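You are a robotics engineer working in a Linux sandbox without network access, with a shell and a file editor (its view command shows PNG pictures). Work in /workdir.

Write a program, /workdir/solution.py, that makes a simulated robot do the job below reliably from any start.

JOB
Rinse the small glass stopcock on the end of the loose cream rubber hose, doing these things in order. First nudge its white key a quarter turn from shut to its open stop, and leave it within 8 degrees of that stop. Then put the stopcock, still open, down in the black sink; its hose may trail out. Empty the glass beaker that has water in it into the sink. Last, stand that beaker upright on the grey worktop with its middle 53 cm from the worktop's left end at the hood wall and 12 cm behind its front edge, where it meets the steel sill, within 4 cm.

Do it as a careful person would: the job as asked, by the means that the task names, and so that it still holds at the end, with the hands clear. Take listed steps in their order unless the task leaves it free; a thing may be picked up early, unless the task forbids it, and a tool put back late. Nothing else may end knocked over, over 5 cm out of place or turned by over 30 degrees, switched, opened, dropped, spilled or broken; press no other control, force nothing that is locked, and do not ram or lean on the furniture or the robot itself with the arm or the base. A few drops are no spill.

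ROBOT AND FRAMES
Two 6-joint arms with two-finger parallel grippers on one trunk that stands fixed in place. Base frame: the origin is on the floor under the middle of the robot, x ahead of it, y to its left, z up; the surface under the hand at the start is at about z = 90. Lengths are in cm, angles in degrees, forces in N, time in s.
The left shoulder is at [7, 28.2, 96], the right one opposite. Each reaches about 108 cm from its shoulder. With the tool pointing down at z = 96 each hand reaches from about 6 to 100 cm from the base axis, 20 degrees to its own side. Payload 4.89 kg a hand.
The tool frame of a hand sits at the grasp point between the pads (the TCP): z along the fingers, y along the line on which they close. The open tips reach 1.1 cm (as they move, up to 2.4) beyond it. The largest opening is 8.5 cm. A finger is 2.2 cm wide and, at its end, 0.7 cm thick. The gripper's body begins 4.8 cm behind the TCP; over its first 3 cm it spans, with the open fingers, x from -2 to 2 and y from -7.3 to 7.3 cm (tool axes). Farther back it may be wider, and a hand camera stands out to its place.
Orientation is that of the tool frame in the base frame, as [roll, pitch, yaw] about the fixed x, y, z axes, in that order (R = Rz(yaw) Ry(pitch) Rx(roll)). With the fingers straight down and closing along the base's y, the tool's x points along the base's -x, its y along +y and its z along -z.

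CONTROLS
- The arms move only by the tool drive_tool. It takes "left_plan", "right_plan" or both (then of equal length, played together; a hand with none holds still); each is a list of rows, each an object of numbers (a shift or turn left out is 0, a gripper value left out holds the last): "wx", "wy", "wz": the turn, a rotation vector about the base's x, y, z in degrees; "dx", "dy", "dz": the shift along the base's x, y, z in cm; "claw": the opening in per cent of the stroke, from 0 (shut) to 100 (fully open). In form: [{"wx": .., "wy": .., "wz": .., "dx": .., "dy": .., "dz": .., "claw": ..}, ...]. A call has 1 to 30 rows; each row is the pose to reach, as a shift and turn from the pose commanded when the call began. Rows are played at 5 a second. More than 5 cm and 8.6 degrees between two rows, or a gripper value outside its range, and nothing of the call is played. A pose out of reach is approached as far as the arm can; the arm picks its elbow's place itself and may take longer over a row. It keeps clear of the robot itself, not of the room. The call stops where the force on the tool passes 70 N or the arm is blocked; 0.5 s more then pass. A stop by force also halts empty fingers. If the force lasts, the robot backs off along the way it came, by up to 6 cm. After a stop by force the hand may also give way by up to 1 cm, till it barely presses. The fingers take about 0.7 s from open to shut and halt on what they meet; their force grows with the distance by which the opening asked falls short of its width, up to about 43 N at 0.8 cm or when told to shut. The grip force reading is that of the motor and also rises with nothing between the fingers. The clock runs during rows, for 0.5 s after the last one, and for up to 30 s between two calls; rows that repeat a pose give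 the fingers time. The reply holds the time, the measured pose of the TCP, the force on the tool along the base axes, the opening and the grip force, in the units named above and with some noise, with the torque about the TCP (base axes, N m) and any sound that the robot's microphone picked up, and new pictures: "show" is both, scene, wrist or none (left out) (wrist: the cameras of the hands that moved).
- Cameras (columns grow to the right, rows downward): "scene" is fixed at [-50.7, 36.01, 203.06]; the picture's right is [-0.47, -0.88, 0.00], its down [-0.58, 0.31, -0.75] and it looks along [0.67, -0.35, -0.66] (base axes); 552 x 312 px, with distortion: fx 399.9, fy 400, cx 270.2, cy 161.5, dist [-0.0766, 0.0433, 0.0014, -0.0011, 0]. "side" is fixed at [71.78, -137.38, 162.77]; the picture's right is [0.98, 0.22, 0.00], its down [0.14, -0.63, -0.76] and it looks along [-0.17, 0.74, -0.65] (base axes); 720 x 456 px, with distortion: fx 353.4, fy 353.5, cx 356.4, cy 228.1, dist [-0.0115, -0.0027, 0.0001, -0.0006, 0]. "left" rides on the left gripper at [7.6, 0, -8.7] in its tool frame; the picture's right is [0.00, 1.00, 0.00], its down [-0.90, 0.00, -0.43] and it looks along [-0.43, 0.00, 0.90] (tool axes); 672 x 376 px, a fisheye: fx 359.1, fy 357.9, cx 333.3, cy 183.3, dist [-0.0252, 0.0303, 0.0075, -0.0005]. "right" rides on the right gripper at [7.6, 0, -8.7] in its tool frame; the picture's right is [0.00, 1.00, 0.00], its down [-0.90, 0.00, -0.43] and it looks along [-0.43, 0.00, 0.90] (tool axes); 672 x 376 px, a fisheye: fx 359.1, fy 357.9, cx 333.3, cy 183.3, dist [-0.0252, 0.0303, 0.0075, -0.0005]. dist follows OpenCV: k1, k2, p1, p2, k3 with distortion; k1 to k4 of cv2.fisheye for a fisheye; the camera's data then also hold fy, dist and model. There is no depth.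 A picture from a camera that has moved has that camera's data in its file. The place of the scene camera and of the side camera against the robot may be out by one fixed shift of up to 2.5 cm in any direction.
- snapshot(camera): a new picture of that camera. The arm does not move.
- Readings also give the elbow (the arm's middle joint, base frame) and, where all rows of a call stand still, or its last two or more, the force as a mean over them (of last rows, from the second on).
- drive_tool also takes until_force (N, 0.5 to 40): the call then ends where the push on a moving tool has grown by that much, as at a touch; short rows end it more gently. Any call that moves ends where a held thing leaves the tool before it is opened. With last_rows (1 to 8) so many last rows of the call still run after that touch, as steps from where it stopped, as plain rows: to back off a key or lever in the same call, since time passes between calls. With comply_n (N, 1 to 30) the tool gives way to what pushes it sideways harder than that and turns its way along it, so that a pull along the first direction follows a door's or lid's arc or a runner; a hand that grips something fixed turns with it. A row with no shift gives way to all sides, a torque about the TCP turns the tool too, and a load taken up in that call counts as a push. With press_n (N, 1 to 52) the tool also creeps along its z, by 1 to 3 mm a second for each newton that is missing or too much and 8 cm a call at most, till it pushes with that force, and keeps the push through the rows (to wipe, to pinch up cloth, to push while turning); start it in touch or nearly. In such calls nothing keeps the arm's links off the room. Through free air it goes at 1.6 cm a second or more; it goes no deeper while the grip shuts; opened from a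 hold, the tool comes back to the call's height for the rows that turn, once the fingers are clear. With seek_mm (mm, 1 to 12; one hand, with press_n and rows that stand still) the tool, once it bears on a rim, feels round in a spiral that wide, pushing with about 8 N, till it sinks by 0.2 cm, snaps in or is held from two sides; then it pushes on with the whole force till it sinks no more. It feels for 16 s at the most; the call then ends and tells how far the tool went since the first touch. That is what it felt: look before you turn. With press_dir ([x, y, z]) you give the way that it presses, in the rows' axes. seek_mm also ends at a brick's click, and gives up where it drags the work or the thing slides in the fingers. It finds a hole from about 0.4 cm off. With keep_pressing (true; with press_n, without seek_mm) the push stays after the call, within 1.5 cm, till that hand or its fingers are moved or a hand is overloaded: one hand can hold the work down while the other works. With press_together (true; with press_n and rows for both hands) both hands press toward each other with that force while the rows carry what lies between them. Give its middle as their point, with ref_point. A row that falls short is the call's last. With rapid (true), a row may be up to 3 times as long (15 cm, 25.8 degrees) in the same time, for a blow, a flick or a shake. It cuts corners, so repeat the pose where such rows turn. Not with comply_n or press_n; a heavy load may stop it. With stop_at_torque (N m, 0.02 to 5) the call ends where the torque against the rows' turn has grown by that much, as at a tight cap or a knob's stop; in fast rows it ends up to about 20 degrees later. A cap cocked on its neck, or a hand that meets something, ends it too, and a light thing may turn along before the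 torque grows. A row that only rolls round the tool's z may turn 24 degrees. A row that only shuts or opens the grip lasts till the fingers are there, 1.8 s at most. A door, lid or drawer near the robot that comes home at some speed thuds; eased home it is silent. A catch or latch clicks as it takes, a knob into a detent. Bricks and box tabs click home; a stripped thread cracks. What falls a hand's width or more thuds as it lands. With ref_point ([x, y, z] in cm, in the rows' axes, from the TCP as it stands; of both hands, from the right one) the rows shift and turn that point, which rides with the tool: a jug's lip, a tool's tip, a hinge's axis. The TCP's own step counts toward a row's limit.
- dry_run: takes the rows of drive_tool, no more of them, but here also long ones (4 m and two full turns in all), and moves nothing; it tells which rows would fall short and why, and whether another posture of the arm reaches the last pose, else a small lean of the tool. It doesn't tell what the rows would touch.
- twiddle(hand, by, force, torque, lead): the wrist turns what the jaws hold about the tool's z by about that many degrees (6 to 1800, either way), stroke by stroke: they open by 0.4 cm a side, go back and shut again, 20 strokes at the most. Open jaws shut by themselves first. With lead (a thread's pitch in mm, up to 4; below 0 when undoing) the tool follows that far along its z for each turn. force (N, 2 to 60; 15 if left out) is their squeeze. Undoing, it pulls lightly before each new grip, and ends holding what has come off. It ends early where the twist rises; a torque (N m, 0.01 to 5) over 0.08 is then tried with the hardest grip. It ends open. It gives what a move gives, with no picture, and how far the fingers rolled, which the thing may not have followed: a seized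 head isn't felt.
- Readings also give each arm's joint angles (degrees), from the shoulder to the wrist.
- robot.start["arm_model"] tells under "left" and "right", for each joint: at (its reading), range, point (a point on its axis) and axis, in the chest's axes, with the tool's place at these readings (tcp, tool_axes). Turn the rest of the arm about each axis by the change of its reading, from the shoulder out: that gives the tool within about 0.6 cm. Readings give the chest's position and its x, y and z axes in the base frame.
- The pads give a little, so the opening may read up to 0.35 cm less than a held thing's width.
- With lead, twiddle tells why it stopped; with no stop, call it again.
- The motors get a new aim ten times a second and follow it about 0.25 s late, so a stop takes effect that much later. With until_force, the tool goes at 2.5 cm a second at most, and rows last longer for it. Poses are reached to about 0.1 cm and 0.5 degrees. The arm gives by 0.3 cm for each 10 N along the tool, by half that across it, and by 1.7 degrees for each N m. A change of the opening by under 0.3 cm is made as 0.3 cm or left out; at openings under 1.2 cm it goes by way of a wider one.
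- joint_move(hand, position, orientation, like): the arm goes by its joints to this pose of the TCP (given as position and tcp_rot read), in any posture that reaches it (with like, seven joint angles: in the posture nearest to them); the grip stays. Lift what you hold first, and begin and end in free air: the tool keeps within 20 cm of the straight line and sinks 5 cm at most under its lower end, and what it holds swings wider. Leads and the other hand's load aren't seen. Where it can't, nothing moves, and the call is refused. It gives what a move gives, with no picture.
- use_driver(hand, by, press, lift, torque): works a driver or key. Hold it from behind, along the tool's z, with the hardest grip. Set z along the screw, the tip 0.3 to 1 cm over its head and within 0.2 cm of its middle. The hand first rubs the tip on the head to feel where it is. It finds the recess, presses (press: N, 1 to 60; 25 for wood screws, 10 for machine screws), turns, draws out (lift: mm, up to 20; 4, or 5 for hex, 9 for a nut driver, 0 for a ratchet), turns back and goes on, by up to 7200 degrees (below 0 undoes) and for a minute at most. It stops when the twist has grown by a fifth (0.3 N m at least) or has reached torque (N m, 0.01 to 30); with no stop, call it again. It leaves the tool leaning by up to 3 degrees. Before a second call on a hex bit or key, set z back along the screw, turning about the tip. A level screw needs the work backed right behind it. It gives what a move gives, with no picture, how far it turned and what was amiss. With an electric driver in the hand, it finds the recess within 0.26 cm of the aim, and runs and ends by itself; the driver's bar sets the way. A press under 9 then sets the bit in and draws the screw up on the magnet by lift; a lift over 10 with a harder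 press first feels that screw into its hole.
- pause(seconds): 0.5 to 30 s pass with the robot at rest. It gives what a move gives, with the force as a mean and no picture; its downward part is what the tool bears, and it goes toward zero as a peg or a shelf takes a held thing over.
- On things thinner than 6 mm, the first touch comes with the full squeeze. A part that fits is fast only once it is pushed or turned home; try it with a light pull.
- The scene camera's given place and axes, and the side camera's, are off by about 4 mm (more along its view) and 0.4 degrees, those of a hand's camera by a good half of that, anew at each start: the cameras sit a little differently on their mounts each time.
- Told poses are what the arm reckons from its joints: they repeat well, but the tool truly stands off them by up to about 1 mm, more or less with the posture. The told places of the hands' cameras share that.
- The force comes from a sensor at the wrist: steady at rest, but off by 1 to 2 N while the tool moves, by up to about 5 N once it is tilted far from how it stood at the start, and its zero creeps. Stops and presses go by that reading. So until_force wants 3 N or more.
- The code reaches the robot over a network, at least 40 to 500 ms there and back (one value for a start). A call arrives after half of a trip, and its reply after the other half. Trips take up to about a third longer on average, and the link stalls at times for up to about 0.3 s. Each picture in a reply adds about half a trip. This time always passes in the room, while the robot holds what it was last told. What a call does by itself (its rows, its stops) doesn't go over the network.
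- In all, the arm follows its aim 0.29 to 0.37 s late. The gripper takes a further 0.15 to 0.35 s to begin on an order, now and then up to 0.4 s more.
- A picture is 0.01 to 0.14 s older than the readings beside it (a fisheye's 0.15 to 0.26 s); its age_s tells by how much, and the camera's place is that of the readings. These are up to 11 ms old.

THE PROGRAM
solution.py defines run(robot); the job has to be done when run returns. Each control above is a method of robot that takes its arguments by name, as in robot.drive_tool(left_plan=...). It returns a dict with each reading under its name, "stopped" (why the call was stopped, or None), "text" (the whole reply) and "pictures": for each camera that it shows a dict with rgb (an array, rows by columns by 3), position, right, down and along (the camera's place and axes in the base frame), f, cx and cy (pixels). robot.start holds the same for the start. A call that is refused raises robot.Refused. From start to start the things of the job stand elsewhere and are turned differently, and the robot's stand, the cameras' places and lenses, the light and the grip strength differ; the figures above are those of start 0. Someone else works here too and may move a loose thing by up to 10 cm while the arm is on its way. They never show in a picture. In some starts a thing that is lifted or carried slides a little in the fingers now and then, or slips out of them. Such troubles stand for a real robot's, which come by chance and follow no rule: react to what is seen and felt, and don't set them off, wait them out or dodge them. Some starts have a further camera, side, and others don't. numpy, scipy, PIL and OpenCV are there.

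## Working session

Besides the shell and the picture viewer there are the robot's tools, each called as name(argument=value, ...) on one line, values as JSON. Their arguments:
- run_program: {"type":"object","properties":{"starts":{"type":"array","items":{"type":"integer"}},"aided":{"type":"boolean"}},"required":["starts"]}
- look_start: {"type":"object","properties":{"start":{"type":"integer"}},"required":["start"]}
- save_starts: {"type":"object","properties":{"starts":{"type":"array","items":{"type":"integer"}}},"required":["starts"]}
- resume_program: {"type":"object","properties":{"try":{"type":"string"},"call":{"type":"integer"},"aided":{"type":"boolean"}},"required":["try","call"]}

Start 0 reads:
time_s: 0.0
left_position: [46.33, 31.57, 124.47]
left_tcp_rot: [-180.0, 0.0, -180.0]
left_wrist_force: [0.0, 0.0, 0.0]
left_moment: [0.0, 0.0, 0.0]
left_opening: 8.52
left_finger_force: 0.1
left_joint angles: [-4.3, -11.1, 0.0, 84.9, 73.8, 90.0, -4.3]
left_elbow: [-2.11, 40.7, 137.71]
right_position: [47.37, -2.16, 116.25]
right_tcp_rot: [180.0, 0.0, -180.0]
right_wrist_force: [0.0, 0.0, 0.0]
right_moment: [0.0, 0.0, 0.0]
right_opening: 8.52
right_finger_force: 0.1
right_joint angles: [30.4, 9.1, 0.0, 77.3, 86.4, 90.0, 30.5]
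right_elbow: [11.39, -38.01, 138.0]
chest position: [0.02, 0.01, 96.01]
chest axes: [[1.0, -0.0002, 0.0], [0.0002, 1.0, 0.0], [0.0, 0.0, 1.0]]
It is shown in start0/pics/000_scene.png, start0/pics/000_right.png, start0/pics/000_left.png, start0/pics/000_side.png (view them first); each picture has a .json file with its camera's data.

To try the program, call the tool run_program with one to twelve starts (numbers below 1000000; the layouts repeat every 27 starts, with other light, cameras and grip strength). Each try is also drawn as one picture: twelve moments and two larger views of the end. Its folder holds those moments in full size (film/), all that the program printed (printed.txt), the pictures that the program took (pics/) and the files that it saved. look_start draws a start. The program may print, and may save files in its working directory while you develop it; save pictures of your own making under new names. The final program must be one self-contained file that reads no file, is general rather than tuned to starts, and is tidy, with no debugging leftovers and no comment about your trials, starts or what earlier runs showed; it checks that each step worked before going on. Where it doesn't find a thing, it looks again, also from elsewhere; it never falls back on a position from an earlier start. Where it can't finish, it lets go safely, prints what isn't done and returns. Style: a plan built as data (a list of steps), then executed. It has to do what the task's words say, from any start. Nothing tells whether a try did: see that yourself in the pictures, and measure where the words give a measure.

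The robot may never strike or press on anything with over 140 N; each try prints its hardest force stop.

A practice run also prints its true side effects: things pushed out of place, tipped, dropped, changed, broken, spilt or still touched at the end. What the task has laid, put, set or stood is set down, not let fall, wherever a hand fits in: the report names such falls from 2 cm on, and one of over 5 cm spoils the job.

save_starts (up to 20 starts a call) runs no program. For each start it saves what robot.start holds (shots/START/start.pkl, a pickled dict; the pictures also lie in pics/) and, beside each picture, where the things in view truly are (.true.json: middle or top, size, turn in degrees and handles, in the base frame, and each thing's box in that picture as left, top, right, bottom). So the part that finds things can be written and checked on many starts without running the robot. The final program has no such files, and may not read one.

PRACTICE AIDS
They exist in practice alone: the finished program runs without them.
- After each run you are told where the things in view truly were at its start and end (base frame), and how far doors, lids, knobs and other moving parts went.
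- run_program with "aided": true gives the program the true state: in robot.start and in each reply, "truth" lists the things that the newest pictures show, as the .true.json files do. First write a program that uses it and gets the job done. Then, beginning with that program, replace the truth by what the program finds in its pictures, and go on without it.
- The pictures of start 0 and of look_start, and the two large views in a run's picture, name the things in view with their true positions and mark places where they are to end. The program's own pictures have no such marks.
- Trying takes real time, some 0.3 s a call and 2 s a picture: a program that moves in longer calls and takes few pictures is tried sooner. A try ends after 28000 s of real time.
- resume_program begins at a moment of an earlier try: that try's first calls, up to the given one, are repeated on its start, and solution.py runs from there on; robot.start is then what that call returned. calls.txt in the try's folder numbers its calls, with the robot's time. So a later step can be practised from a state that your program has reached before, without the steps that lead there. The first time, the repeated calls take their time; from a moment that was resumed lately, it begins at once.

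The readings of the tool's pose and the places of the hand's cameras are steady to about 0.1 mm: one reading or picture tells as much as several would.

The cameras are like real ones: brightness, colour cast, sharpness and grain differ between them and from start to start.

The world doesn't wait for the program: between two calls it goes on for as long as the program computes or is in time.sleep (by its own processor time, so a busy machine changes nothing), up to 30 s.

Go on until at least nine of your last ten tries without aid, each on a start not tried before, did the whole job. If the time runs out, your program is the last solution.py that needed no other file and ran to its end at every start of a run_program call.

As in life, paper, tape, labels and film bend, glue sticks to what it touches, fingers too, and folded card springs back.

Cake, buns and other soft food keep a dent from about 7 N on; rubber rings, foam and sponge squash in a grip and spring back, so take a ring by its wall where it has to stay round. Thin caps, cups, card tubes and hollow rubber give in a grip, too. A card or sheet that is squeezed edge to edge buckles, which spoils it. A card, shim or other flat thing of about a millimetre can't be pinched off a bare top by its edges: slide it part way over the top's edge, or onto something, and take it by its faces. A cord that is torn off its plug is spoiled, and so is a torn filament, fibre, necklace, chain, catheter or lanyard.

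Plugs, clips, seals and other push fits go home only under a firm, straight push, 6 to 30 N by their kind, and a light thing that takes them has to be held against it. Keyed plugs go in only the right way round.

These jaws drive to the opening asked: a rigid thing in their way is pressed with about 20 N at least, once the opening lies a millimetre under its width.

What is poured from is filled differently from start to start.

```bash
cd /workdir; ls -laR . | head -50; cat start0/pics/*.json | head -100; nproc; free -g; python3 -V; pip list 2>/dev/null
```

```text
.:
total 16
drwxr-xr-x  4 agent agent 4096 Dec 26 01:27 .
drwxr-xr-x 22 root  root  4096 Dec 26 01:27 ..
drwxr-xr-x  2 agent agent 4096 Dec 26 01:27 pics
drwxr-xr-x  3 agent agent 4096 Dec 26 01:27 start0

./pics:
total 8
drwxr-xr-x 2 agent agent 4096 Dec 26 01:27 .
drwxr-xr-x 4 agent agent 4096 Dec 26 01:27 ..

./start0:
total 12
drwxr-xr-x 3 agent agent 4096 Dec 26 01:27 .
drwxr-xr-x 4 agent agent 4096 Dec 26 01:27 ..
drwxr-xr-x 2 agent agent 4096 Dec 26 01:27 pics

./start0/pics:
total 1392
drwxr-xr-x 2 agent agent   4096 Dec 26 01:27 .
drwxr-xr-x 3 agent agent   4096 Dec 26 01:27 ..
-rw-r--r-- 1 agent agent    272 Jan  1  1970 000_left.json
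-rw-r--r-- 1 agent agent 385553 Jan  1  1970 000_left.png
-rw-r--r-- 1 agent agent    270 Jan  1  1970 000_right.json
-rw-r--r-- 1 agent agent 319156 Jan  1  1970 000_right.png
-rw-r--r-- 1 agent agent    275 Jan  1  1970 000_scene.json
-rw-r--r-- 1 agent agent 282507 Jan  1  1970 000_scene.png
-rw-r--r-- 1 agent agent    277 Jan  1  1970 000_side.json
-rw-r--r-- 1 agent agent 405629 Jan  1  1970 000_side.png
{"position": [38.82, 31.59, 133.14], "right": [0.0009, 1.0, -0.0009], "down": [0.9022, -0.0004, 0.4313], "along": [0.4313, -0.0012, -0.9022], "f": 359.1, "cx": 333.3, "cy": 183.3, "fy": 357.9, "dist": [-0.0252, 0.0303, 0.0075, -0.0005], "model": "fisheye", "age_s": 0.166}{"position": [39.68, -2.24, 125.03], "right": [0.0002, 1.0, -0.0003], "down": [0.902, -0.0001, 0.4317], "along": [0.4317, -0.0003, -0.902], "f": 359.1, "cx": 333.3, "cy": 183.3, "fy": 357.9, "dist": [-0.0252, 0.0303, 0.0075, -0.0005], "model": "fisheye", "age_s": 0.185}{"position": [-50.7, 36.01, 203.06], "right": [-0.467, -0.8842, 0.0], "down": [-0.5826, 0.3077, -0.7522], "along": [0.6651, -0.3513, -0.6589], "f": 399.9, "cx": 270.2, "cy": 161.5, "fy": 400.0, "dist": [-0.0766, 0.0433, 0.0014, -0.0011, 0], "model": "radial", "age_s": 0.075}{"position": [71.78, -137.38, 162.77], "right": [0.9755, 0.2202, 0.0], "down": [0.1428, -0.6327, -0.7612], "along": [-0.1676, 0.7425, -0.6486], "f": 353.4, "cx": 356.4, "cy": 228.1, "fy": 353.5, "dist": [-0.0115, -0.0027, 0.0001, -0.0006, 0], "model": "radial", "age_s": 0.083}2
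               total        used        free      shared  buff/cache   available
Mem:               3           0           3           0           0           3
Swap:              0           0           0
Python 3.13.15
```

View /workdir/start0/pics/000_scene.png

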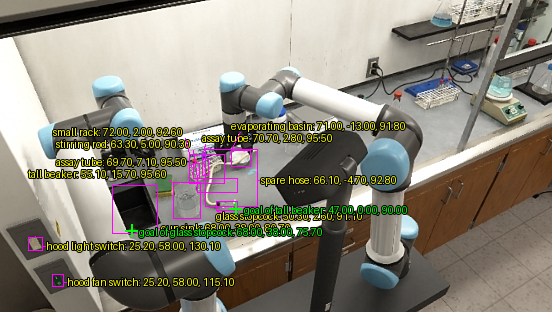

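View /workdir/start0/pics/000_right.png

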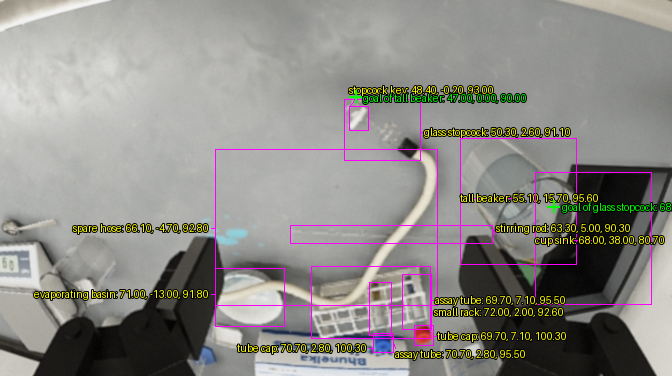

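View /workdir/start0/pics/000_left.png

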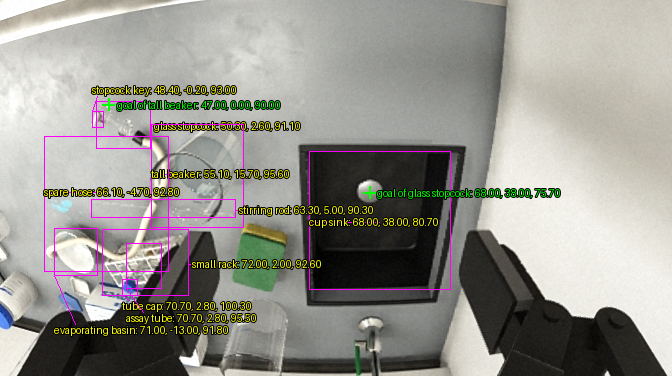

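View /workdir/start0/pics/000_side.png

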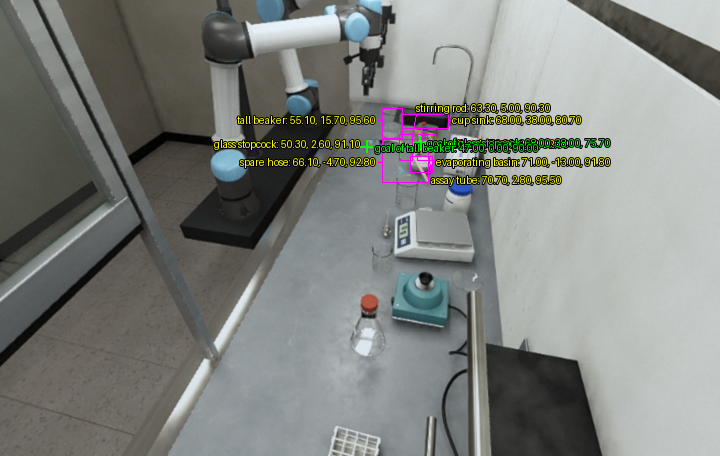

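save_starts(starts=[0,1,2,3,4,5,6,7,8,9,10,11,12,13])

```text
shots/0: start.pkl, pics/000_scene.true.json, pics/000_right.true.json, pics/000_left.true.json, pics/000_side.true.json
shots/1: start.pkl, pics/000_scene.true.json, pics/000_right.true.json, pics/000_left.true.json, pics/000_side.true.json
shots/2: start.pkl, pics/000_scene.true.json, pics/000_right.true.json, pics/000_left.true.json, pics/000_side.true.json
shots/3: start.pkl, pics/000_scene.true.json, pics/000_right.true.json, pics/000_left.true.json, pics/000_side.true.json
shots/4: start.pkl, pics/000_scene.true.json, pics/000_right.true.json, pics/000_left.true.json, pics/000_side.true.json
shots/5: start.pkl, pics/000_scene.true.json, pics/000_right.true.json, pics/000_left.true.json, pics/000_side.true.json
shots/6: start.pkl, pics/000_scene.true.json, pics/000_right.true.json, pics/000_left.true.json, pics/000_side.true.json
shots/7: start.pkl, pics/000_scene.true.json, pics/000_right.true.json, pics/000_left.true.json, pics/000_side.true.json
shots/8: start.pkl, pics/000_scene.true.json, pics/000_right.true.json, pics/000_left.true.json, pics/000_side.true.json
shots/9: start.pkl, pics/000_scene.true.json, pics/000_right.true.json, pics/000_left.true.json, pics/000_side.true.json
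shots/10: start.pkl, pics/000_scene.true.json, pics/000_right.true.json, pics/000_left.true.json, pics/000_side.true.json
shots/11: start.pkl, pics/000_scene.true.json, pics/000_right.true.json, pics/000_left.true.json, pics/000_side.true.json
shots/12: start.pkl, pics/000_scene.true.json, pics/000_right.true.json, pics/000_left.true.json, pics/000_side.true.json
shots/13: start.pkl, pics/000_scene.true.json, pics/000_right.true.json, pics/000_left.true.json, pics/000_side.true.json
```

```bash
cd /workdir; ls -R shots/0 shots/1; cat shots/0/pics/000_right.true.json; echo; cat shots/0/pics/000_left.true.json; echo; python3 -c "
import pickle
s=pickle.load(open('shots/0/start.pkl','rb'))
for k,v in s.items():
    if k=='pictures':
        for c,p in v.items(): print(c,{a:(b.shape if a=='rgb' else b) for a,b in p.items()})
    else: print(k,':',v)
"; python3 -c "
import cv2,scipy,numpy,PIL; print(cv2.__version__,scipy.__version__,numpy.__version__,PIL.__version__)
import importlib
for m in ['matplotlib','sklearn','skimage','torch','mujoco','numba']:
    try: importlib.import_module(m); print(m,'ok')
    except Exception as e: print(m,'no')
"; which gcc g++ cc
```

```text
shots/0:
pics
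start.pkl

shots/0/pics:
000_left.json
000_left.png
000_left.true.json
000_right.json
000_right.png
000_right.true.json
000_scene.json
000_scene.png
000_scene.true.json
000_side.json
000_side.png
000_side.true.json

shots/1:
pics
start.pkl

shots/1/pics:
000_left.json
000_left.png
000_left.true.json
000_right.json
000_right.png
000_right.true.json
000_scene.json
000_scene.png
000_scene.true.json
000_side.json
000_side.png
000_side.true.json
{"time_s": 0.0, "things": [{"name": "stopcock key", "centre": [48.4, -0.2, 93.0], "moves": "turns", "axis": [0.0, 0.0, 1.0], "pivot": [48.4, -0.2, 92.2], "now": 0.0, "shut_open": [0.0, 90.0], "box": [349, 106, 368, 130]}, {"name": "glass stopcock", "centre": [50.3, 2.6, 91.1], "size": [9.3, 2.2, 2.2], "yaw": 55.0, "tilt": 0, "foot_top_z": [90.0, 92.2], "box": [344, 99, 420, 160]}, {"name": "cup sink", "top": [68.0, 38.0, 75.7], "size": [17.0, 22.0], "yaw": -90.0}, {"name": "tall beaker", "centre": [55.1, 15.7, 95.6], "size": [8.6, 8.6, 11.1], "yaw": 105.0, "tilt": 0, "foot_top_z": [90.0, 101.1], "box": [460, 138, 576, 264]}, {"name": "cup sink", "centre": [68.0, 38.0, 80.7], "size": [22.4, 28.4, 12.5], "yaw": -90.0, "tilt": 0, "foot_top_z": [74.4, 87.0], "box": [535, 172, 651, 304]}, {"name": "hood worktop front", "top": [47.5, -50.0, 90.0], "size": [120.0, 22.0], "yaw": -90.0}, {"name": "tube cap", "centre": [70.7, 2.8, 100.3], "size": [1.9, 1.9, 1.2], "yaw": -90.0, "tilt": 0, "foot_top_z": [99.7, 100.8], "box": [373, 333, 393, 352]}, {"name": "tube cap", "centre": [69.7, 7.1, 100.3], "size": [1.9, 1.9, 1.2], "yaw": -90.0, "tilt": 0, "foot_top_z": [99.7, 100.8], "box": [414, 325, 433, 345]}, {"name": "spare hose", "centre": [66.1, -4.7, 92.8], "corners": [[74.6, -22.2, 90.6], [56.9, 8.0, 90.8], [52.6, 5.8, 91.1], [74.6, -22.2, 90.6]],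 "top_z": 95.5, "box": [215, 149, 437, 305]}, {"name": "stirring rod", "centre": [63.3, 5.0, 90.3], "size": [25.0, 0.7, 0.7], "yaw": -94.0, "tilt": 1, "foot_top_z": [90.0, 90.7], "box": [290, 225, 492, 243]}, {"name": "assay tube", "centre": [70.7, 2.8, 95.5], "size": [1.4, 1.5, 10.0], "yaw": -90.0, "tilt": 0, "foot_top_z": [90.5, 100.5], "box": [369, 282, 391, 335]}, {"name": "assay tube", "centre": [69.7, 7.1, 95.5], "size": [1.4, 1.5, 10.0], "yaw": -90.0, "tilt": 0, "foot_top_z": [90.5, 100.5], "box": [402, 274, 431, 329]}, {"name": "hood light switch", "centre": [25.2, 58.0, 130.1], "handles": [[24.9, 58.0, 130.1]], "moves": "turns", "axis": [0.0, 1.0, 0.0], "pivot": [25.5, 58.0, 130.0], "now": 11.0, "shut_open": [-11.0, 11.0]}, {"name": "hood fan switch", "centre": [25.2, 58.0, 115.1], "handles": [[24.9, 58.0, 115.1]], "moves": "turns", "axis": [0.0, 1.0, 0.0], "pivot": [25.5, 58.0, 115.0], "now": 11.0, "shut_open": [-11.0, 11.0]}, {"name": "small rack", "centre": [72.0, 2.0, 92.6], "size": [14.0, 5.1, 5.2], "yaw": -77.0, "tilt": 0, "foot_top_z": [90.0, 95.2], "box": [311, 266, 430, 338]}, {"name": "evaporating basin", "centre": [71.0, -13.0, 91.8], "size": [8.6, 8.4, 3.7], "yaw": -90.0, "tilt": 0, "foot_top_z": [90.0, 93.7], "box": [215, 268, 284, 326]}]}
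{"time_s": 0.0, "things": [{"name": "stopcock key", "centre": [48.4, -0.2, 93.0], "moves": "turns", "axis": [0.0, 0.0, 1.0], "pivot": [48.4, -0.2, 92.2], "now": 0.0, "shut_open": [0.0, 90.0], "box": [92, 111, 103, 127]}, {"name": "glass stopcock", "centre": [50.3, 2.6, 91.1], "size": [9.3, 2.2, 2.2], "yaw": 55.0, "tilt": 0, "foot_top_z": [90.0, 92.2], "box": [96, 101, 150, 148]}, {"name": "cup sink", "top": [68.0, 38.0, 75.7], "size": [17.0, 22.0], "yaw": -90.0}, {"name": "tall beaker", "centre": [55.1, 15.7, 95.6], "size": [8.6, 8.6, 11.1], "yaw": 105.0, "tilt": 0, "foot_top_z": [90.0, 101.1], "box": [151, 124, 243, 227]}, {"name": "cup sink", "centre": [68.0, 38.0, 80.7], "size": [22.4, 28.4, 12.5], "yaw": -90.0, "tilt": 0, "foot_top_z": [74.4, 87.0], "box": [309, 151, 450, 289]}, {"name": "hood worktop front", "top": [47.5, -50.0, 90.0], "size": [120.0, 22.0], "yaw": -90.0}, {"name": "tube cap", "centre": [70.7, 2.8, 100.3], "size": [1.9, 1.9, 1.2], "yaw": -90.0, "tilt": 0, "foot_top_z": [99.7, 100.8], "box": [122, 279, 137, 295]}, {"name": "tube cap", "centre": [69.7, 7.1, 100.3], "size": [1.9, 1.9, 1.2], "yaw": -90.0, "tilt": 0, "foot_top_z": [99.7, 100.8]}, {"name": "spare hose", "centre": [66.1, -4.7, 92.8], "corners": [[74.6, -22.2, 90.6], [56.9, 8.0, 90.8], [52.6, 5.8, 91.1], [74.6, -22.2, 90.6]], "top_z": 95.5, "box": [44, 136, 168, 271]}, {"name": "stirring rod", "centre": [63.3, 5.0, 90.3], "size": [25.0, 0.7, 0.7], "yaw": -94.0, "tilt": 1, "foot_top_z": [90.0, 90.7], "box": [91, 199, 235, 217]}, {"name": "assay tube", "centre": [70.7, 2.8, 95.5], "size": [1.4, 1.5, 10.0], "yaw": -90.0, "tilt": 0, "foot_top_z": [90.5, 100.5], "box": [126, 243, 161, 288]}, {"name": "assay tube", "centre": [69.7, 7.1, 95.5], "size": [1.4, 1.5, 10.0], "yaw": -90.0, "tilt": 0, "foot_top_z":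 [90.5, 100.5]}, {"name": "hood light switch", "centre": [25.2, 58.0, 130.1], "handles": [[24.9, 58.0, 130.1]], "moves": "turns", "axis": [0.0, 1.0, 0.0], "pivot": [25.5, 58.0, 130.0], "now": 11.0, "shut_open": [-11.0, 11.0]}, {"name": "hood fan switch", "centre": [25.2, 58.0, 115.1], "handles": [[24.9, 58.0, 115.1]], "moves": "turns", "axis": [0.0, 1.0, 0.0], "pivot": [25.5, 58.0, 115.0], "now": 11.0, "shut_open": [-11.0, 11.0]}, {"name": "small rack", "centre": [72.0, 2.0, 92.6], "size": [14.0, 5.1, 5.2], "yaw": -77.0, "tilt": 0, "foot_top_z": [90.0, 95.2], "box": [102, 229, 188, 295]}, {"name": "evaporating basin", "centre": [71.0, -13.0, 91.8], "size": [8.6, 8.4, 3.7], "yaw": -90.0, "tilt": 0, "foot_top_z": [90.0, 93.7], "box": [54, 228, 97, 275]}]}
stopped : None
text : time_s: 0.0
left_position: [46.33, 31.57, 124.47]
left_tcp_rot: [-180.0, 0.0, -180.0]
left_wrist_force: [0.0, 0.0, 0.0]
left_moment: [0.0, 0.0, 0.0]
left_opening: 8.52
left_finger_force: 0.1
left_joint angles: [-4.3, -11.1, 0.0, 84.9, 73.8, 90.0, -4.3]
left_elbow: [-2.11, 40.7, 137.71]
right_position: [47.37, -2.16, 116.25]
right_tcp_rot: [180.0, 0.0, -180.0]
right_wrist_force: [0.0, 0.0, 0.0]
right_moment: [0.0, 0.0, 0.0]
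right_opening: 8.52
right_finger_force: 0.1
right_joint angles: [30.4, 9.1, 0.0, 77.3, 86.4, 90.0, 30.5]
right_elbow: [11.39, -38.01, 138.0]
chest position: [0.02, 0.01, 96.01]
chest axes: [[1.0, -0.0002, 0.0], [0.0002, 1.0, 0.0], [0.0, 0.0, 1.0]]
time_s : 0.0
left_position : [46.33, 31.57, 124.47]
left_tcp_rot : [-180.0, 0.0, -180.0]
left_wrist_force : [0.0, 0.0, 0.0]
left_moment : [0.0, 0.0, 0.0]
left_opening : 8.52
left_finger_force : 0.1
left_joint angles : [-4.3, -11.1, 0.0, 84.9, 73.8, 90.0, -4.3]
left_elbow : [-2.11, 40.7, 137.71]
right_position : [47.37, -2.16, 116.25]
right_tcp_rot : [180.0, 0.0, -180.0]
right_wrist_force : [0.0, 0.0, 0.0]
right_moment : [0.0, 0.0, 0.0]
right_opening : 8.52
right_finger_force : 0.1
right_joint angles : [30.4, 9.1, 0.0, 77.3, 86.4, 90.0, 30.5]
right_elbow : [11.39, -38.01, 138.0]
chest position : [0.02, 0.01, 96.01]
chest axes : [[1.0, -0.0002, 0.0], [0.0002, 1.0, 0.0], [0.0, 0.0, 1.0]]
scene {'position': array([-50.7 ,  36.01, 203.06]), 'right': array([-0.467 , -0.8842,  0.    ]), 'down': array([-0.5826,  0.3077, -0.7522]), 'along': array([ 0.6651, -0.3513, -0.6589]), 'f': 399.9, 'cx': 270.2, 'cy': 161.5, 'fy': 400.0, 'dist': array([-0.0766,  0.0433,  0.0014, -0.0011,  0.    ]), 'model': 'radial', 'age_s': 0.075, 'rgb': (312, 552, 3)}
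right {'position': array([ 39.68,  -2.24, 125.03]), 'right': array([ 2.e-04,  1.e+00, -3.e-04]), 'down': array([ 9.020e-01, -1.000e-04,  4.317e-01]), 'along': array([ 4.317e-01, -3.000e-04, -9.020e-01]), 'f': 359.1, 'cx': 333.3, 'cy': 183.3, 'fy': 357.9, 'dist': array([-0.0252,  0.0303,  0.0075, -0.0005]), 'model': 'fisheye', 'age_s': 0.185, 'rgb': (376, 672, 3)}
left {'position': array([ 38.82,  31.59, 133.14]), 'right': array([ 9.e-04,  1.e+00, -9.e-04]), 'down': array([ 9.022e-01, -4.000e-04,  4.313e-01]), 'along': array([ 0.4313, -0.0012, -0.9022]), 'f': 359.1, 'cx': 333.3, 'cy': 183.3, 'fy': 357.9, 'dist': array([-0.0252,  0.0303,  0.0075, -0.0005]), 'model': 'fisheye', 'age_s': 0.166, 'rgb': (376, 672, 3)}
side {'position': array([  71.78, -137.38,  162.77]), 'right': array([0.9755, 0.2202, 0.    ]), 'down': array([ 0.1428, -0.6327, -0.7612]), 'along': array([-0.1676,  0.7425, -0.6486]), 'f': 353.4, 'cx': 356.4, 'cy': 228.1, 'fy': 353.5, 'dist': array([-0.0115, -0.0027,  0.0001, -0.0006,  0.    ]), 'model': 'radial', 'age_s': 0.083, 'rgb': (456, 720, 3)}
arm_model : {'left': {'at': [-4.28, -11.14, 0.0, 84.87, 73.75, 90.0, -4.3], 'range': [[-170.0, 170.0], [-95.0, 112.0], [0.0, 0.0], [2.0, 164.0], [-66.0, 273.0], [-170.0, 170.0], [-175.0, 175.0]], 'point': [[6.0, 42.0, 0.0], [7.03, 28.24, 0.0], [7.03, 28.24, 0.0], [-2.13, 40.69, 41.7], [35.39, 43.5, 52.68], [36.34, 30.83, 52.68], [46.32, 31.58, 42.68]], 'axis': [[0.0, 0.0, -1.0], [-0.0746, 0.9972, 0.0], [0.0, 0.0, 0.0], [-0.0746, 0.9972, 0.0], [0.0746, -0.9972, 0.0], [0.9972, 0.0746, 0.0004], [-0.0004, 0.0, 1.0]], 'slides': [False, False, False, False, False, False, False], 'tcp': [46.32, 31.58, 28.48], 'tool_axes': [[-1.0, 0.0004, -0.0004], [0.0004, 1.0, 0.0], [0.0004, 0.0, -1.0]]}, 'right': {'at': [30.44, 9.08, 0.0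, 77.3, 86.42, 89.98, 30.45], 'range': [[-170.0, 170.0], [-95.0, 112.0], [0.0, 0.0], [2.0, 164.0], [-66.0, 273.0], [-170.0, 170.0], [-175.0, 175.0]], 'point': [[6.0, -42.0, 0.0], [-0.99, -30.1, 0.0], [-0.99, -30.1, 0.0], [11.43, -38.0, 41.97], [45.16, -18.18, 44.44], [38.73, -7.23, 44.44], [47.35, -2.16, 34.45]], 'axis': [[0.0, 0.0, 1.0], [-0.5066, 0.8622, 0.0], [0.0, 0.0, 0.0], [-0.5066, 0.8622, 0.0], [0.5066, -0.8622, 0.0], [-0.8622, -0.5066, -0.0006], [0.0004, 0.0005, -1.0]], 'slides': [False, False, False, False, False, False, False], 'tcp': [47.36, -2.15, 20.24], 'tool_axes': [[-1.0, 0.0003, -0.0004], [0.0003, 1.0, 0.0005], [0.0004, 0.0005, -1.0]]}}
4.12.0 1.16.1 2.3.5 12.3.0
matplotlib no
sklearn no
skimage no
torch no
mujoco ok
numba nowhich: no gcc in (/usr/local/sbin:/usr/local/bin:/usr/sbin:/usr/bin:/sbin:/bin)
which: no g++ in (/usr/local/sbin:/usr/local/bin:/usr/sbin:/usr/bin:/sbin:/bin)
which: no cc in (/usr/local/sbin:/usr/local/bin:/usr/sbin:/usr/bin:/sbin:/bin)
```

save_starts(starts=[14,15,16,17,18,19,20,21,22,23,24,25,26])

```text
shots/14: start.pkl, pics/000_scene.true.json, pics/000_right.true.json, pics/000_left.true.json, pics/000_side.true.json
shots/15: start.pkl, pics/000_scene.true.json, pics/000_right.true.json, pics/000_left.true.json, pics/000_side.true.json
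shots/16: start.pkl, pics/000_scene.true.json, pics/000_right.true.json, pics/000_left.true.json, pics/000_side.true.json
shots/17: start.pkl, pics/000_scene.true.json, pics/000_right.true.json, pics/000_left.true.json, pics/000_side.true.json
shots/18: start.pkl, pics/000_scene.true.json, pics/000_right.true.json, pics/000_left.true.json, pics/000_side.true.json
shots/19: start.pkl, pics/000_scene.true.json, pics/000_right.true.json, pics/000_left.true.json, pics/000_side.true.json
shots/20: start.pkl, pics/000_scene.true.json, pics/000_right.true.json, pics/000_left.true.json, pics/000_side.true.json
shots/21: start.pkl, pics/000_scene.true.json, pics/000_right.true.json, pics/000_left.true.json, pics/000_side.true.json
shots/22: start.pkl, pics/000_scene.true.json, pics/000_right.true.json, pics/000_left.true.json, pics/000_side.true.json
shots/23: start.pkl, pics/000_scene.true.json, pics/000_right.true.json, pics/000_left.true.json, pics/000_side.true.json
shots/24: start.pkl, pics/000_scene.true.json, pics/000_right.true.json, pics/000_left.true.json, pics/000_side.true.json
shots/25: start.pkl, pics/000_scene.true.json, pics/000_right.true.json, pics/000_left.true.json, pics/000_side.true.json
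shots/26: start.pkl, pics/000_scene.true.json, pics/000_right.true.json, pics/000_left.true.json, pics/000_side.true.json
```

```bash
cd /workdir; cat > tools.py <<'EOF'
import pickle, json, glob, numpy as np, cv2
def load(s): return pickle.load(open(f'/workdir/shots/{s}/start.pkl','rb'))
def truth(s):
    out={}
    for f in sorted(glob.glob(f'/workdir/shots/{s}/pics/*.true.json')):
        for t in json.load(open(f))['things']:
            k=t['name']+('_top' if 'top' in t else '')
            out.setdefault(k,t)
    return out
def sheet(ims,cols,path,scale=1):
    h=max(i.shape[0] for i in ims); w=max(i.shape[1] for i in ims)
    rows=(len(ims)+cols-1)//cols
    S=np.zeros((rows*h,cols*w,3),np.uint8)
    for k,i in enumerate(ims):
        S[(k//cols)*h:(k//cols)*h+i.shape[0],(k%cols)*w:(k%cols)*w+i.shape[1]]=i
    if scale!=1: S=cv2.resize(S,None,fx=scale,fy=scale,interpolation=cv2.INTER_AREA if scale<1 else cv2.INTER_CUBIC)
    cv2.imwrite(path,S[:,:,::-1])
EOF
python3 -c "
from tools import *
for s in range(27):
    t=truth(s); st=load(s)
    k=t.get('stopcock key'); g=t.get('glass stopcock'); b=t.get('tall beaker'); sk=t.get('cup sink_top'); w=t.get('hood worktop front_top')
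    print(s,'key',k and (k['pivot'],k['now'],k['axis']),'sc',g and (g['centre'],g['yaw'],g['size']),'bk',b and (b['centre'],b['size'],b['yaw']),'sink',sk and (sk['top'],sk['size'],sk['yaw']),'wt',w and (w['top'],w['yaw']), list(st['pictures']))
print()
for s in range(27):
    t=truth(s); st=load(s)
    print(s,st['left_position'],st['left_tcp_rot'],st['right_position'],st['right_tcp_rot'],st['chest position'],sorted(t))
"

```

```text
0 key ([48.4, -0.2, 92.2], 0.0, [0.0, 0.0, 1.0]) sc ([50.3, 2.6, 91.1], 55.0, [9.3, 2.2, 2.2]) bk ([55.1, 15.7, 95.6], [8.6, 8.6, 11.1], 105.0) sink ([68.0, 38.0, 75.7], [17.0, 22.0], -90.0) wt ([47.5, -50.0, 90.0], -90.0) ['scene', 'right', 'left', 'side']
1 key ([60.0, -11.3, 92.2], 0.0, [0.0, 0.0, 1.0]) sc ([59.8, -7.9, 91.1], 93.0, [9.3, 2.2, 2.2]) bk ([58.1, 11.3, 95.6], [8.6, 8.6, 11.1], 69.0) sink ([73.0, 33.0, 75.7], [17.0, 22.0], -90.0) wt ([52.5, -55.0, 90.0], -90.0) ['scene', 'right', 'left', 'side']
2 key ([46.5, -5.6, 92.2], 0.0, [0.0, 0.0, 1.0]) sc ([43.2, -5.0, 91.1], 171.0, [9.3, 2.2, 2.2]) bk ([52.3, 14.7, 95.6], [8.6, 8.6, 11.1], -170.0) sink ([68.0, 38.0, 75.7], [17.0, 22.0], -90.0) wt ([47.5, -50.0, 90.0], -90.0) ['scene', 'right', 'left', 'side']
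3 key ([40.8, -16.8, 92.2], 0.0, [0.01, 0.0, 1.0]) sc ([43.5, -18.8, 91.1], -37.0, [9.3, 2.2, 2.2]) bk ([59.0, 16.9, 95.6], [8.6, 8.6, 11.1], 84.0) sink ([73.0, 38.0, 75.7], [17.0, 22.0], -90.0) wt ([52.5, -50.0, 90.0], -90.0) ['scene', 'right', 'left', 'side']
4 key ([39.9, -3.8, 92.2], 0.0, [0.0, 0.0, 1.0]) sc ([43.0, -2.5, 91.1], 22.0, [9.3, 2.2, 2.2]) bk ([43.6, 13.5, 95.6], [8.6, 8.6, 11.1], 123.0) sink ([63.0, 38.0, 75.7], [17.0, 22.0], -90.0) wt ([42.5, -50.0, 90.0], -90.0) ['scene', 'right', 'left', 'side']
5 key ([57.2, -3.1, 92.2], 0.0, [0.0, 0.0, 1.0]) sc ([57.6, -6.5, 91.1], -82.0, [9.3, 2.2, 2.2]) bk ([55.6, 13.9, 95.6], [8.6, 8.6, 11.1], 108.0) sink ([68.0, 38.0, 75.7], [17.0, 22.0], -90.0) wt ([47.5, -50.0, 90.0], -90.0) ['scene', 'right', 'left', 'side']
6 key ([50.6, -17.2, 92.2], 0.0, [0.0, 0.0, 1.0]) sc ([50.6, -20.6, 91.1], -90.0, [9.3, 2.2, 2.2]) bk ([45.9, 11.2, 95.6], [8.6, 8.6, 11.1], -129.0) sink ([63.0, 38.0, 75.7], [17.0, 22.0], -90.0) wt ([42.5, -50.0, 90.0], -90.0) ['scene', 'right', 'left', 'side']
7 key ([57.3, 7.7, 92.2], 0.0, [0.0, 0.0, 1.0]) sc ([53.9, 7.4, 91.1], -175.0, [9.3, 2.2, 2.2]) bk ([49.0, 18.3, 95.6], [8.6, 8.6, 11.1], 61.0) sink ([68.0, 43.0, 75.7], [17.0, 22.0], -90.0) wt ([47.5, -45.0, 90.0], -90.0) ['scene', 'right', 'left', 'side']
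8 key ([54.5, -12.5, 92.2], 0.0, [0.0, 0.0, 1.0]) sc ([57.6, -13.8, 91.1], -23.0, [9.3, 2.2, 2.2]) bk ([59.0, 8.7, 95.6], [8.6, 8.6, 11.1], -38.0) sink ([73.0, 33.0, 75.7], [17.0, 22.0], -90.0) wt ([52.5, -55.0, 90.0], -90.0) ['scene', 'right', 'left', 'side']
9 key ([54.2, -21.7, 92.2], 0.0, [0.0, 0.0, 1.0]) sc ([54.6, -18.3, 91.1], 84.0, [9.3, 2.2, 2.2]) bk ([50.0, 13.0, 95.6], [8.6, 8.6, 11.1], -90.0) sink ([68.0, 38.0, 75.7], [17.0, 22.0], -90.0) wt ([47.5, -50.0, 90.0], -90.0) ['scene', 'right', 'left', 'side']
10 key ([59.1, 3.3, 92.2], 0.0, [0.0, 0.0, 1.0]) sc ([56.3, 1.5, 91.1], -146.0, [9.3, 2.2, 2.2]) bk ([54.4, 14.8, 95.6], [8.6, 8.6, 11.1], -63.0) sink ([68.0, 38.0, 75.7], [17.0, 22.0], -90.0) wt ([47.5, -50.0, 90.0], -90.0) ['scene', 'right', 'left', 'side']
11 key ([52.6, -19.9, 92.2], 0.0, [0.0, 0.0, 1.0]) sc ([50.1, -17.7, 91.1], 139.0, [9.3, 2.2, 2.2]) bk ([58.3, 19.2, 95.6], [8.6, 8.6, 11.1], -30.0) sink ([73.0, 43.0, 75.7], [17.0, 22.0], -90.0) wt ([52.5, -45.0, 90.0], -90.0) ['scene', 'right', 'left', 'side']
12 key ([45.8, -1.1, 92.2], 0.0, [0.0, 0.0, 1.0]) sc ([44.6, 2.0, 91.1], 112.0, [9.3, 2.2, 2.2]) bk ([55.0, 13.1, 95.6], [8.6, 8.6, 11.1], 23.0) sink ([68.0, 38.0, 75.7], [17.0, 22.0], -90.0) wt ([47.5, -50.0, 90.0], -90.0) ['scene', 'right', 'left', 'side']
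13 key ([54.1, -3.9, 92.2], 0.0, [0.0, 0.0, 1.0]) sc ([57.4, -4.5, 91.1], -11.0, [9.3, 2.2, 2.2]) bk ([57.5, 16.5, 95.6], [8.6, 8.6, 11.1], -144.0) sink ([73.0, 38.0, 75.7], [17.0, 22.0], -90.0) wt ([52.5, -50.0, 90.0], -90.0) ['scene', 'right', 'left', 'side']
14 key ([54.0, -25.5, 92.2], 0.0, [0.0, 0.0, 1.0]) sc ([51.7, -23.0, 91.1], 133.0, [9.3, 2.2, 2.2]) bk ([48.1, 14.7, 95.6], [8.6, 8.6, 11.1], -174.0) sink ([68.0, 38.0, 75.7], [17.0, 22.0], -90.0) wt ([47.5, -50.0, 90.0], -90.0) ['scene', 'right', 'left', 'side']
15 key ([55.9, -15.9, 92.2], 0.0, [0.0, 0.0, 1.0]) sc ([57.2, -19.0, 91.1], -67.0, [9.3, 2.2, 2.2]) bk ([57.4, 17.5, 95.6], [8.6, 8.6, 11.1], 87.0) sink ([68.0, 38.0, 75.7], [17.0, 22.0], -90.0) wt ([47.5, -50.0, 90.0], -90.0) ['scene', 'right', 'left', 'side']
16 key ([46.8, 10.6, 92.2], 0.0, [0.0, 0.0, 1.0]) sc ([50.2, 10.8, 91.1], 4.0, [9.3, 2.2, 2.2]) bk ([49.9, 19.7, 95.6], [8.6, 8.6, 11.1], -45.0) sink ([68.0, 43.0, 75.7], [17.0, 22.0], -90.0) wt ([47.5, -45.0, 90.0], -90.0) ['scene', 'right', 'left', 'side']
17 key ([41.7, 2.4, 92.2], 0.0, [0.0, 0.0, 1.0]) sc ([38.3, 2.7, 91.1], 175.0, [9.3, 2.2, 2.2]) bk ([50.3, 16.6, 95.6], [8.6, 8.6, 11.1], 21.0) sink ([63.0, 38.0, 75.7], [17.0, 22.0], -90.0) wt ([42.5, -50.0, 90.0], -90.0) ['scene', 'right', 'left', 'side']
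18 key ([50.4, 4.0, 92.2], 0.0, [0.0, 0.0, 1.0]) sc ([53.7, 3.1, 91.1], -15.0, [9.3, 2.2, 2.2]) bk ([56.9, 15.7, 95.6], [8.6, 8.6, 11.1], 1.0) sink ([68.0, 38.0, 75.7], [17.0, 22.0], -90.0) wt ([47.5, -50.0, 90.0], -90.0) ['scene', 'right', 'left', 'side']
19 key ([59.5, -8.6, 92.2], 0.0, [0.0, 0.0, 1.0]) sc ([59.1, -5.2, 91.1], 96.0, [9.3, 2.2, 2.2]) bk ([53.3, 7.6, 95.6], [8.6, 8.6, 11.1], -23.0) sink ([73.0, 33.0, 75.7], [17.0, 22.0], -90.0) wt ([52.5, -55.0, 90.0], -90.0) ['scene', 'right', 'left', 'side']
20 key ([49.9, -15.8, 92.2], 0.0, [0.0, 0.0, 1.0]) sc ([48.1, -12.9, 91.1], 121.0, [9.3, 2.2, 2.2]) bk ([50.0, 13.0, 95.6], [8.6, 8.6, 11.1], -90.0) sink ([68.0, 38.0, 75.7], [17.0, 22.0], -90.0) wt ([47.5, -50.0, 90.0], -90.0) ['scene', 'right', 'left', 'side']
21 key ([49.0, -13.6, 92.2], 0.0, [0.0, 0.0, 1.0]) sc ([45.9, -12.1, 91.1], 155.0, [9.3, 2.2, 2.2]) bk ([56.4, 16.4, 95.6], [8.6, 8.6, 11.1], 142.0) sink ([73.0, 38.0, 75.7], [17.0, 22.0], -90.0) wt ([52.5, -50.0, 90.0], -90.0) ['scene', 'right', 'left', 'side']
22 key ([47.2, -22.5, 92.2], 0.0, [0.0, 0.0, 1.0]) sc ([43.8, -22.7, 91.1], -177.0, [9.3, 2.2, 2.2]) bk ([54.9, 10.1, 95.6], [8.6, 8.6, 11.1], -32.0) sink ([73.0, 33.0, 75.7], [17.0, 22.0], -90.0) wt ([52.5, -55.0, 90.0], -90.0) ['scene', 'right', 'left', 'side']
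23 key ([45.8, 0.9, 92.2], 0.0, [0.0, 0.0, 1.0]) sc ([43.1, -1.1, 91.1], -144.0, [9.3, 2.2, 2.2]) bk ([50.5, 20.5, 95.6], [8.6, 8.6, 11.1], 8.0) sink ([68.0, 43.0, 75.7], [17.0, 22.0], -90.0) wt ([47.5, -45.0, 90.0], -90.0) ['scene', 'right', 'left', 'side']
24 key ([51.1, -9.0, 92.2], 0.0, [0.0, 0.0, 1.0]) sc ([52.8, -11.9, 91.1], -61.0, [9.3, 2.2, 2.2]) bk ([57.0, 8.6, 95.6], [8.6, 8.6, 11.1], 142.0) sink ([73.0, 33.0, 75.7], [17.0, 22.0], -90.0) wt ([52.5, -55.0, 90.0], -90.0) ['scene', 'right', 'left', 'side']
25 key ([39.3, -3.0, 92.2], 0.0, [0.0, 0.0, 1.0]) sc ([41.2, -0.2, 91.1], 54.0, [9.3, 2.2, 2.2]) bk ([44.0, 16.7, 95.6], [8.6, 8.6, 11.1], 178.0) sink ([63.0, 43.0, 75.7], [17.0, 22.0], -90.0) wt ([42.5, -45.0, 90.0], -90.0) ['scene', 'right', 'left', 'side']
26 key ([45.1, -15.4, 92.2], 0.0, [0.0, 0.0, 1.0]) sc ([46.1, -12.1, 91.1], 74.0, [9.3, 2.2, 2.2]) bk ([52.4, 20.2, 95.6], [8.6, 8.6, 11.1], -87.0) sink ([63.0, 43.0, 75.7], [17.0, 22.0], -90.0) wt ([42.5, -45.0, 90.0], -90.0) ['scene', 'right', 'left', 'side']

0 [46.33, 31.57, 124.47] [-180.0, 0.0, -180.0] [47.37, -2.16, 116.25] [180.0, 0.0, -180.0] [0.02, 0.01, 96.01] ['assay tube', 'cup sink', 'cup sink_top', 'evaporating basin', 'glass stopcock', 'hood fan switch', 'hood light switch', 'hood worktop front_top', 'small rack', 'spare hose', 'stirring rod', 'stopcock key', 'tall beaker', 'tube cap']
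1 [49.31, 26.71, 119.56] [-180.0, 0.1, 180.0] [46.75, -8.04, 117.8] [180.0, 0.0, 179.9] [0.01, 0.0, 96.0] ['assay tube', 'cup sink', 'cup sink_top', 'evaporating basin', 'glass stopcock', 'hood worktop front_top', 'small rack', 'spare hose', 'sponge', 'stirring rod', 'stopcock key', 'tall beaker', 'tube cap']
2 [46.7, 30.95, 124.46] [-179.9, -0.1, -180.0] [46.72, -7.98, 116.82] [180.0, 0.0, -180.0] [-0.01, 0.02, 96.02] ['assay tube', 'cup sink', 'cup sink_top', 'evaporating basin', 'glass stopcock', 'hood worktop front_top', 'medium beaker', 'small rack', 'spare hose', 'sponge', 'stirring rod', 'stopcock key', 'tall beaker', 'tube cap']
3 [49.28, 26.81, 120.62] [-180.0, 0.0, 180.0] [38.3, -6.21, 120.0] [180.0, 0.0, 179.9] [0.0, -0.01, 96.01] ['assay tube', 'cup sink', 'cup sink_top', 'glass stopcock', 'hood light switch', 'hood worktop front_top', 'sponge', 'stirring rod', 'stopcock key', 'tall beaker', 'tube cap']
4 [46.38, 31.43, 120.51] [180.0, 0.0, 180.0] [38.41, -4.95, 124.11] [-179.9, -0.1, -179.8] [0.01, -0.02, 95.99] ['assay tube', 'cup sink', 'cup sink_top', 'evaporating basin', 'glass stopcock', 'hood worktop front_top', 'spare hose', 'sponge', 'stirring rod', 'stopcock key', 'tall beaker', 'tube cap', 'waste beaker', 'water tap lever']
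5 [35.92, 30.94, 123.14] [180.0, 0.0, -180.0] [38.24, -6.67, 121.14] [180.0, 0.0, -180.0] [-0.0, 0.0, 96.01] ['assay tube', 'cup sink', 'cup sink_top', 'evaporating basin', 'glass stopcock', 'hood fan switch', 'hood worktop front_top', 'spare hose', 'stirring rod', 'stopcock key', 'tall beaker', 'tube cap']
6 [47.65, 29.47, 119.98] [-180.0, 0.0, 180.0] [54.14, -14.7, 115.77] [-180.0, 0.0, -180.0] [0.01, 0.01, 96.01] ['assay tube', 'cup sink', 'cup sink_top', 'evaporating basin', 'glass stopcock', 'hood worktop front_top', 'measuring cylinder', 'medium beaker', 'small rack', 'stirring rod', 'stopcock key', 'tall beaker', 'tube cap', 'weighing boat']
7 [43.5, 35.29, 116.94] [180.0, 0.0, 179.9] [38.78, -0.59, 123.16] [-180.0, 0.0, 180.0] [0.0, -0.0, 95.99] ['assay tube', 'cup sink', 'cup sink_top', 'glass stopcock', 'hood worktop front_top', 'spare hose', 'sponge', 'stirring rod', 'stopcock key', 'tall beaker', 'tube cap']
8 [50.17, 24.96, 122.19] [-180.0, 0.0, -180.0] [44.46, -16.53, 123.24] [-180.0, 0.1, -180.0] [0.0, -0.01, 96.0] ['assay tube', 'cup sink', 'cup sink_top', 'evaporating basin', 'glass stopcock', 'hood fan switch', 'hood light switch', 'hood worktop front_top', 'spare hose', 'sponge', 'stirring rod', 'stopcock key', 'tall beaker', 'tube cap']
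9 [42.04, 21.94, 124.7] [-180.0, 0.0, 179.9] [46.17, -10.83, 116.58] [179.9, 0.1, -180.0] [0.0, 0.0, 96.0] ['assay tube', 'cup sink', 'cup sink_top', 'evaporating basin', 'glass stopcock', 'hood light switch', 'hood worktop front_top', 'medium beaker', 'small rack', 'spare hose', 'stirring rod', 'stopcock key', 'tall beaker', 'tube cap']
10 [34.41, 32.67, 117.68] [-179.9, 0.0, -180.0] [38.44, -5.62, 121.46] [180.0, 0.1, -179.9] [0.02, -0.01, 95.98] ['assay tube', 'cup sink', 'cup sink_top', 'evaporating basin', 'glass stopcock', 'hood fan switch', 'hood light switch', 'hood worktop front_top', 'spare hose', 'stirring rod', 'stopcock key', 'tall beaker', 'tube cap']
11 [48.91, 27.38, 115.75] [-180.0, 0.0, -180.0] [46.74, -8.03, 116.99] [-180.0, 0.0, -180.0] [-0.0, -0.01, 96.01] ['assay tube', 'cup sink', 'cup sink_top', 'evaporating basin', 'glass stopcock', 'hood worktop front_top', 'medium beaker', 'small rack', 'spare hose', 'sponge', 'stirring rod', 'stopcock key', 'tall beaker', 'tube cap']
12 [34.92, 32.12, 123.11] [180.0, 0.0, 180.0] [38.49, -5.26, 124.88] [179.8, 0.1, 180.0] [0.02, -0.0, 96.01] ['assay tube', 'cup sink', 'cup sink_top', 'glass stopcock', 'hood fan switch', 'hood light switch', 'hood worktop front_top', 'spare hose', 'stirring rod', 'stopcock key', 'tall beaker', 'tube cap']
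13 [44.63, 33.99, 116.13] [180.0, 0.1, 179.9] [46.68, -8.63, 117.42] [-179.9, 0.1, 180.0] [-0.01, -0.0, 95.98] ['assay tube', 'cup sink', 'cup sink_top', 'evaporating basin', 'glass stopcock', 'hood light switch', 'hood worktop front_top', 'small rack', 'spare hose', 'sponge', 'stirring rod', 'stopcock key', 'tall beaker', 'tube cap']
14 [53.46, 31.47, 122.8] [-180.0, 0.0, 180.0] [52.65, -19.25, 115.44] [180.0, 0.0, 180.0] [0.01, 0.01, 96.0] ['assay tube', 'cup sink', 'cup sink_top', 'evaporating basin', 'glass stopcock', 'hood worktop front_top', 'medium beaker', 'small rack', 'spare hose', 'sponge', 'stirring rod', 'stopcock key', 'tall beaker', 'tube cap']
15 [46.6, 31.12, 121.22] [-179.9, 0.0, 180.0] [38.21, -6.89, 124.53] [-180.0, 0.1, 180.0] [-0.01, -0.01, 96.0] ['assay tube', 'cup sink', 'cup sink_top', 'glass stopcock', 'hood light switch', 'hood worktop front_top', 'sponge', 'stirring rod', 'stopcock key', 'tall beaker', 'tube cap']
16 [40.15, 39.11, 119.14] [-180.0, 0.0, -180.0] [38.72, 2.09, 118.21] [180.0, 0.1, 180.0] [0.01, -0.01, 95.99] ['assay tube', 'cup sink', 'cup sink_top', 'evaporating basin', 'glass stopcock', 'hood light switch', 'hood worktop front_top', 'small rack', 'spare hose', 'sponge', 'stirring rod', 'stopcock key', 'tall beaker', 'tube cap']
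17 [36.21, 30.63, 121.0] [180.0, 0.0, -180.0] [38.89, -0.38, 123.84] [-180.0, -0.1, 179.8] [0.0, -0.0, 96.01] ['assay tube', 'cup sink', 'cup sink_top', 'evaporating basin', 'glass stopcock', 'hood fan switch', 'hood worktop front_top', 'small rack', 'spare hose', 'sponge', 'stirring rod', 'stopcock key', 'tall beaker', 'tube cap']
18 [35.84, 31.0, 124.52] [-180.0, 0.0, 180.0] [46.95, -6.91, 115.04] [-180.0, 0.0, 180.0] [0.02, 0.01, 96.0] ['assay tube', 'cup sink', 'cup sink_top', 'evaporating basin', 'glass stopcock', 'hood fan switch', 'hood light switch', 'hood worktop front_top', 'small rack', 'spare hose', 'stirring rod', 'stopcock key', 'tall beaker', 'tube cap']
19 [37.97, 28.41, 119.64] [180.0, 0.0, 180.0] [37.74, -8.95, 124.01] [180.0, 0.0, 180.0] [-0.01, 0.01, 96.0] ['cup sink', 'cup sink_top', 'glass stopcock', 'hood fan switch', 'hood worktop front_top', 'spare hose', 'stopcock key', 'tall beaker']
20 [48.55, 28.03, 123.4] [-180.0, 0.0, -180.0] [46.8, -7.78, 118.79] [-179.9, 0.1, -180.0] [0.0, -0.01, 96.0] ['assay tube', 'cup sink', 'cup sink_top', 'evaporating basin', 'glass stopcock', 'hood fan switch', 'hood light switch', 'hood worktop front_top', 'small rack', 'spare hose', 'stirring rod', 'stopcock key', 'tall beaker', 'tube cap']
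21 [49.16, 26.92, 121.06] [180.0, 0.0, 180.0] [47.0, -5.97, 117.58] [-180.0, -0.1, 180.0] [-0.01, -0.01, 95.99] ['assay tube', 'cup sink', 'cup sink_top', 'evaporating basin', 'glass stopcock', 'hood light switch', 'hood worktop front_top', 'small rack', 'spare hose', 'sponge', 'stirring rod', 'stopcock key', 'tall beaker', 'tube cap']
22 [52.13, 20.58, 116.62] [180.0, 0.0, 180.0] [43.56, -18.74, 123.93] [-180.0, 0.1, 180.0] [0.0, 0.0, 95.99] ['assay tube', 'cup sink', 'cup sink_top', 'glass stopcock', 'hood fan switch', 'hood light switch', 'hood worktop front_top', 'small rack', 'spare hose', 'sponge', 'stirring rod', 'stopcock key', 'tall beaker', 'tube cap', 'waste beaker']
23 [41.06, 38.15, 116.33] [179.9, 0.0, 179.9] [38.49, -4.91, 121.49] [-180.0, 0.0, -180.0] [0.01, 0.02, 96.0] ['assay tube', 'cup sink', 'cup sink_top', 'evaporating basin', 'glass stopcock', 'hood fan switch', 'hood light switch', 'hood worktop front_top', 'spare hose', 'sponge', 'stirring rod', 'stopcock key', 'tall beaker', 'tube cap']
24 [41.42, 23.13, 122.89] [-179.9, 0.0, 179.9] [46.27, -10.23, 119.38] [180.0, 0.0, 180.0] [0.01, 0.01, 95.98] ['assay tube', 'cup sink', 'cup sink_top', 'evaporating basin', 'glass stopcock', 'hood fan switch', 'hood worktop front_top', 'small rack', 'spare hose', 'stirring rod', 'stopcock key', 'tall beaker', 'tube cap']
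25 [50.18, 40.35, 118.2] [180.0, 0.0, 180.0] [38.83, -1.45, 120.65] [-179.9, 0.1, 180.0] [-0.01, 0.0, 96.01] ['assay tube', 'cup sink', 'cup sink_top', 'evaporating basin', 'glass stopcock', 'hood worktop front_top', 'spare hose', 'sponge', 'stirring rod', 'stopcock key', 'tall beaker', 'tube cap', 'waste beaker', 'water tap lever']
26 [45.83, 32.27, 124.87] [180.0, 0.0, 180.0] [46.81, -7.81, 114.69] [180.0, 0.0, -180.0] [0.02, 0.0, 96.0] ['assay tube', 'cup sink', 'cup sink_top', 'evaporating basin', 'glass stopcock', 'hood worktop front_top', 'medium beaker', 'small rack', 'spare hose', 'stirring rod', 'stopcock key', 'tall beaker', 'tube cap', 'weighing boat']
```

```bash
cd /workdir; mkdir -p v; python3 -c "
from tools import *
s=load(0)
sheet([s['pictures'][c]['rgb'] for c in ['right','left','scene','side']],2,'v/a.png',1.4)
sheet([load(i)['pictures']['right']['rgb'] for i in range(1,10)],3,'v/b.png',1)
"

```

```text
(no output)
```

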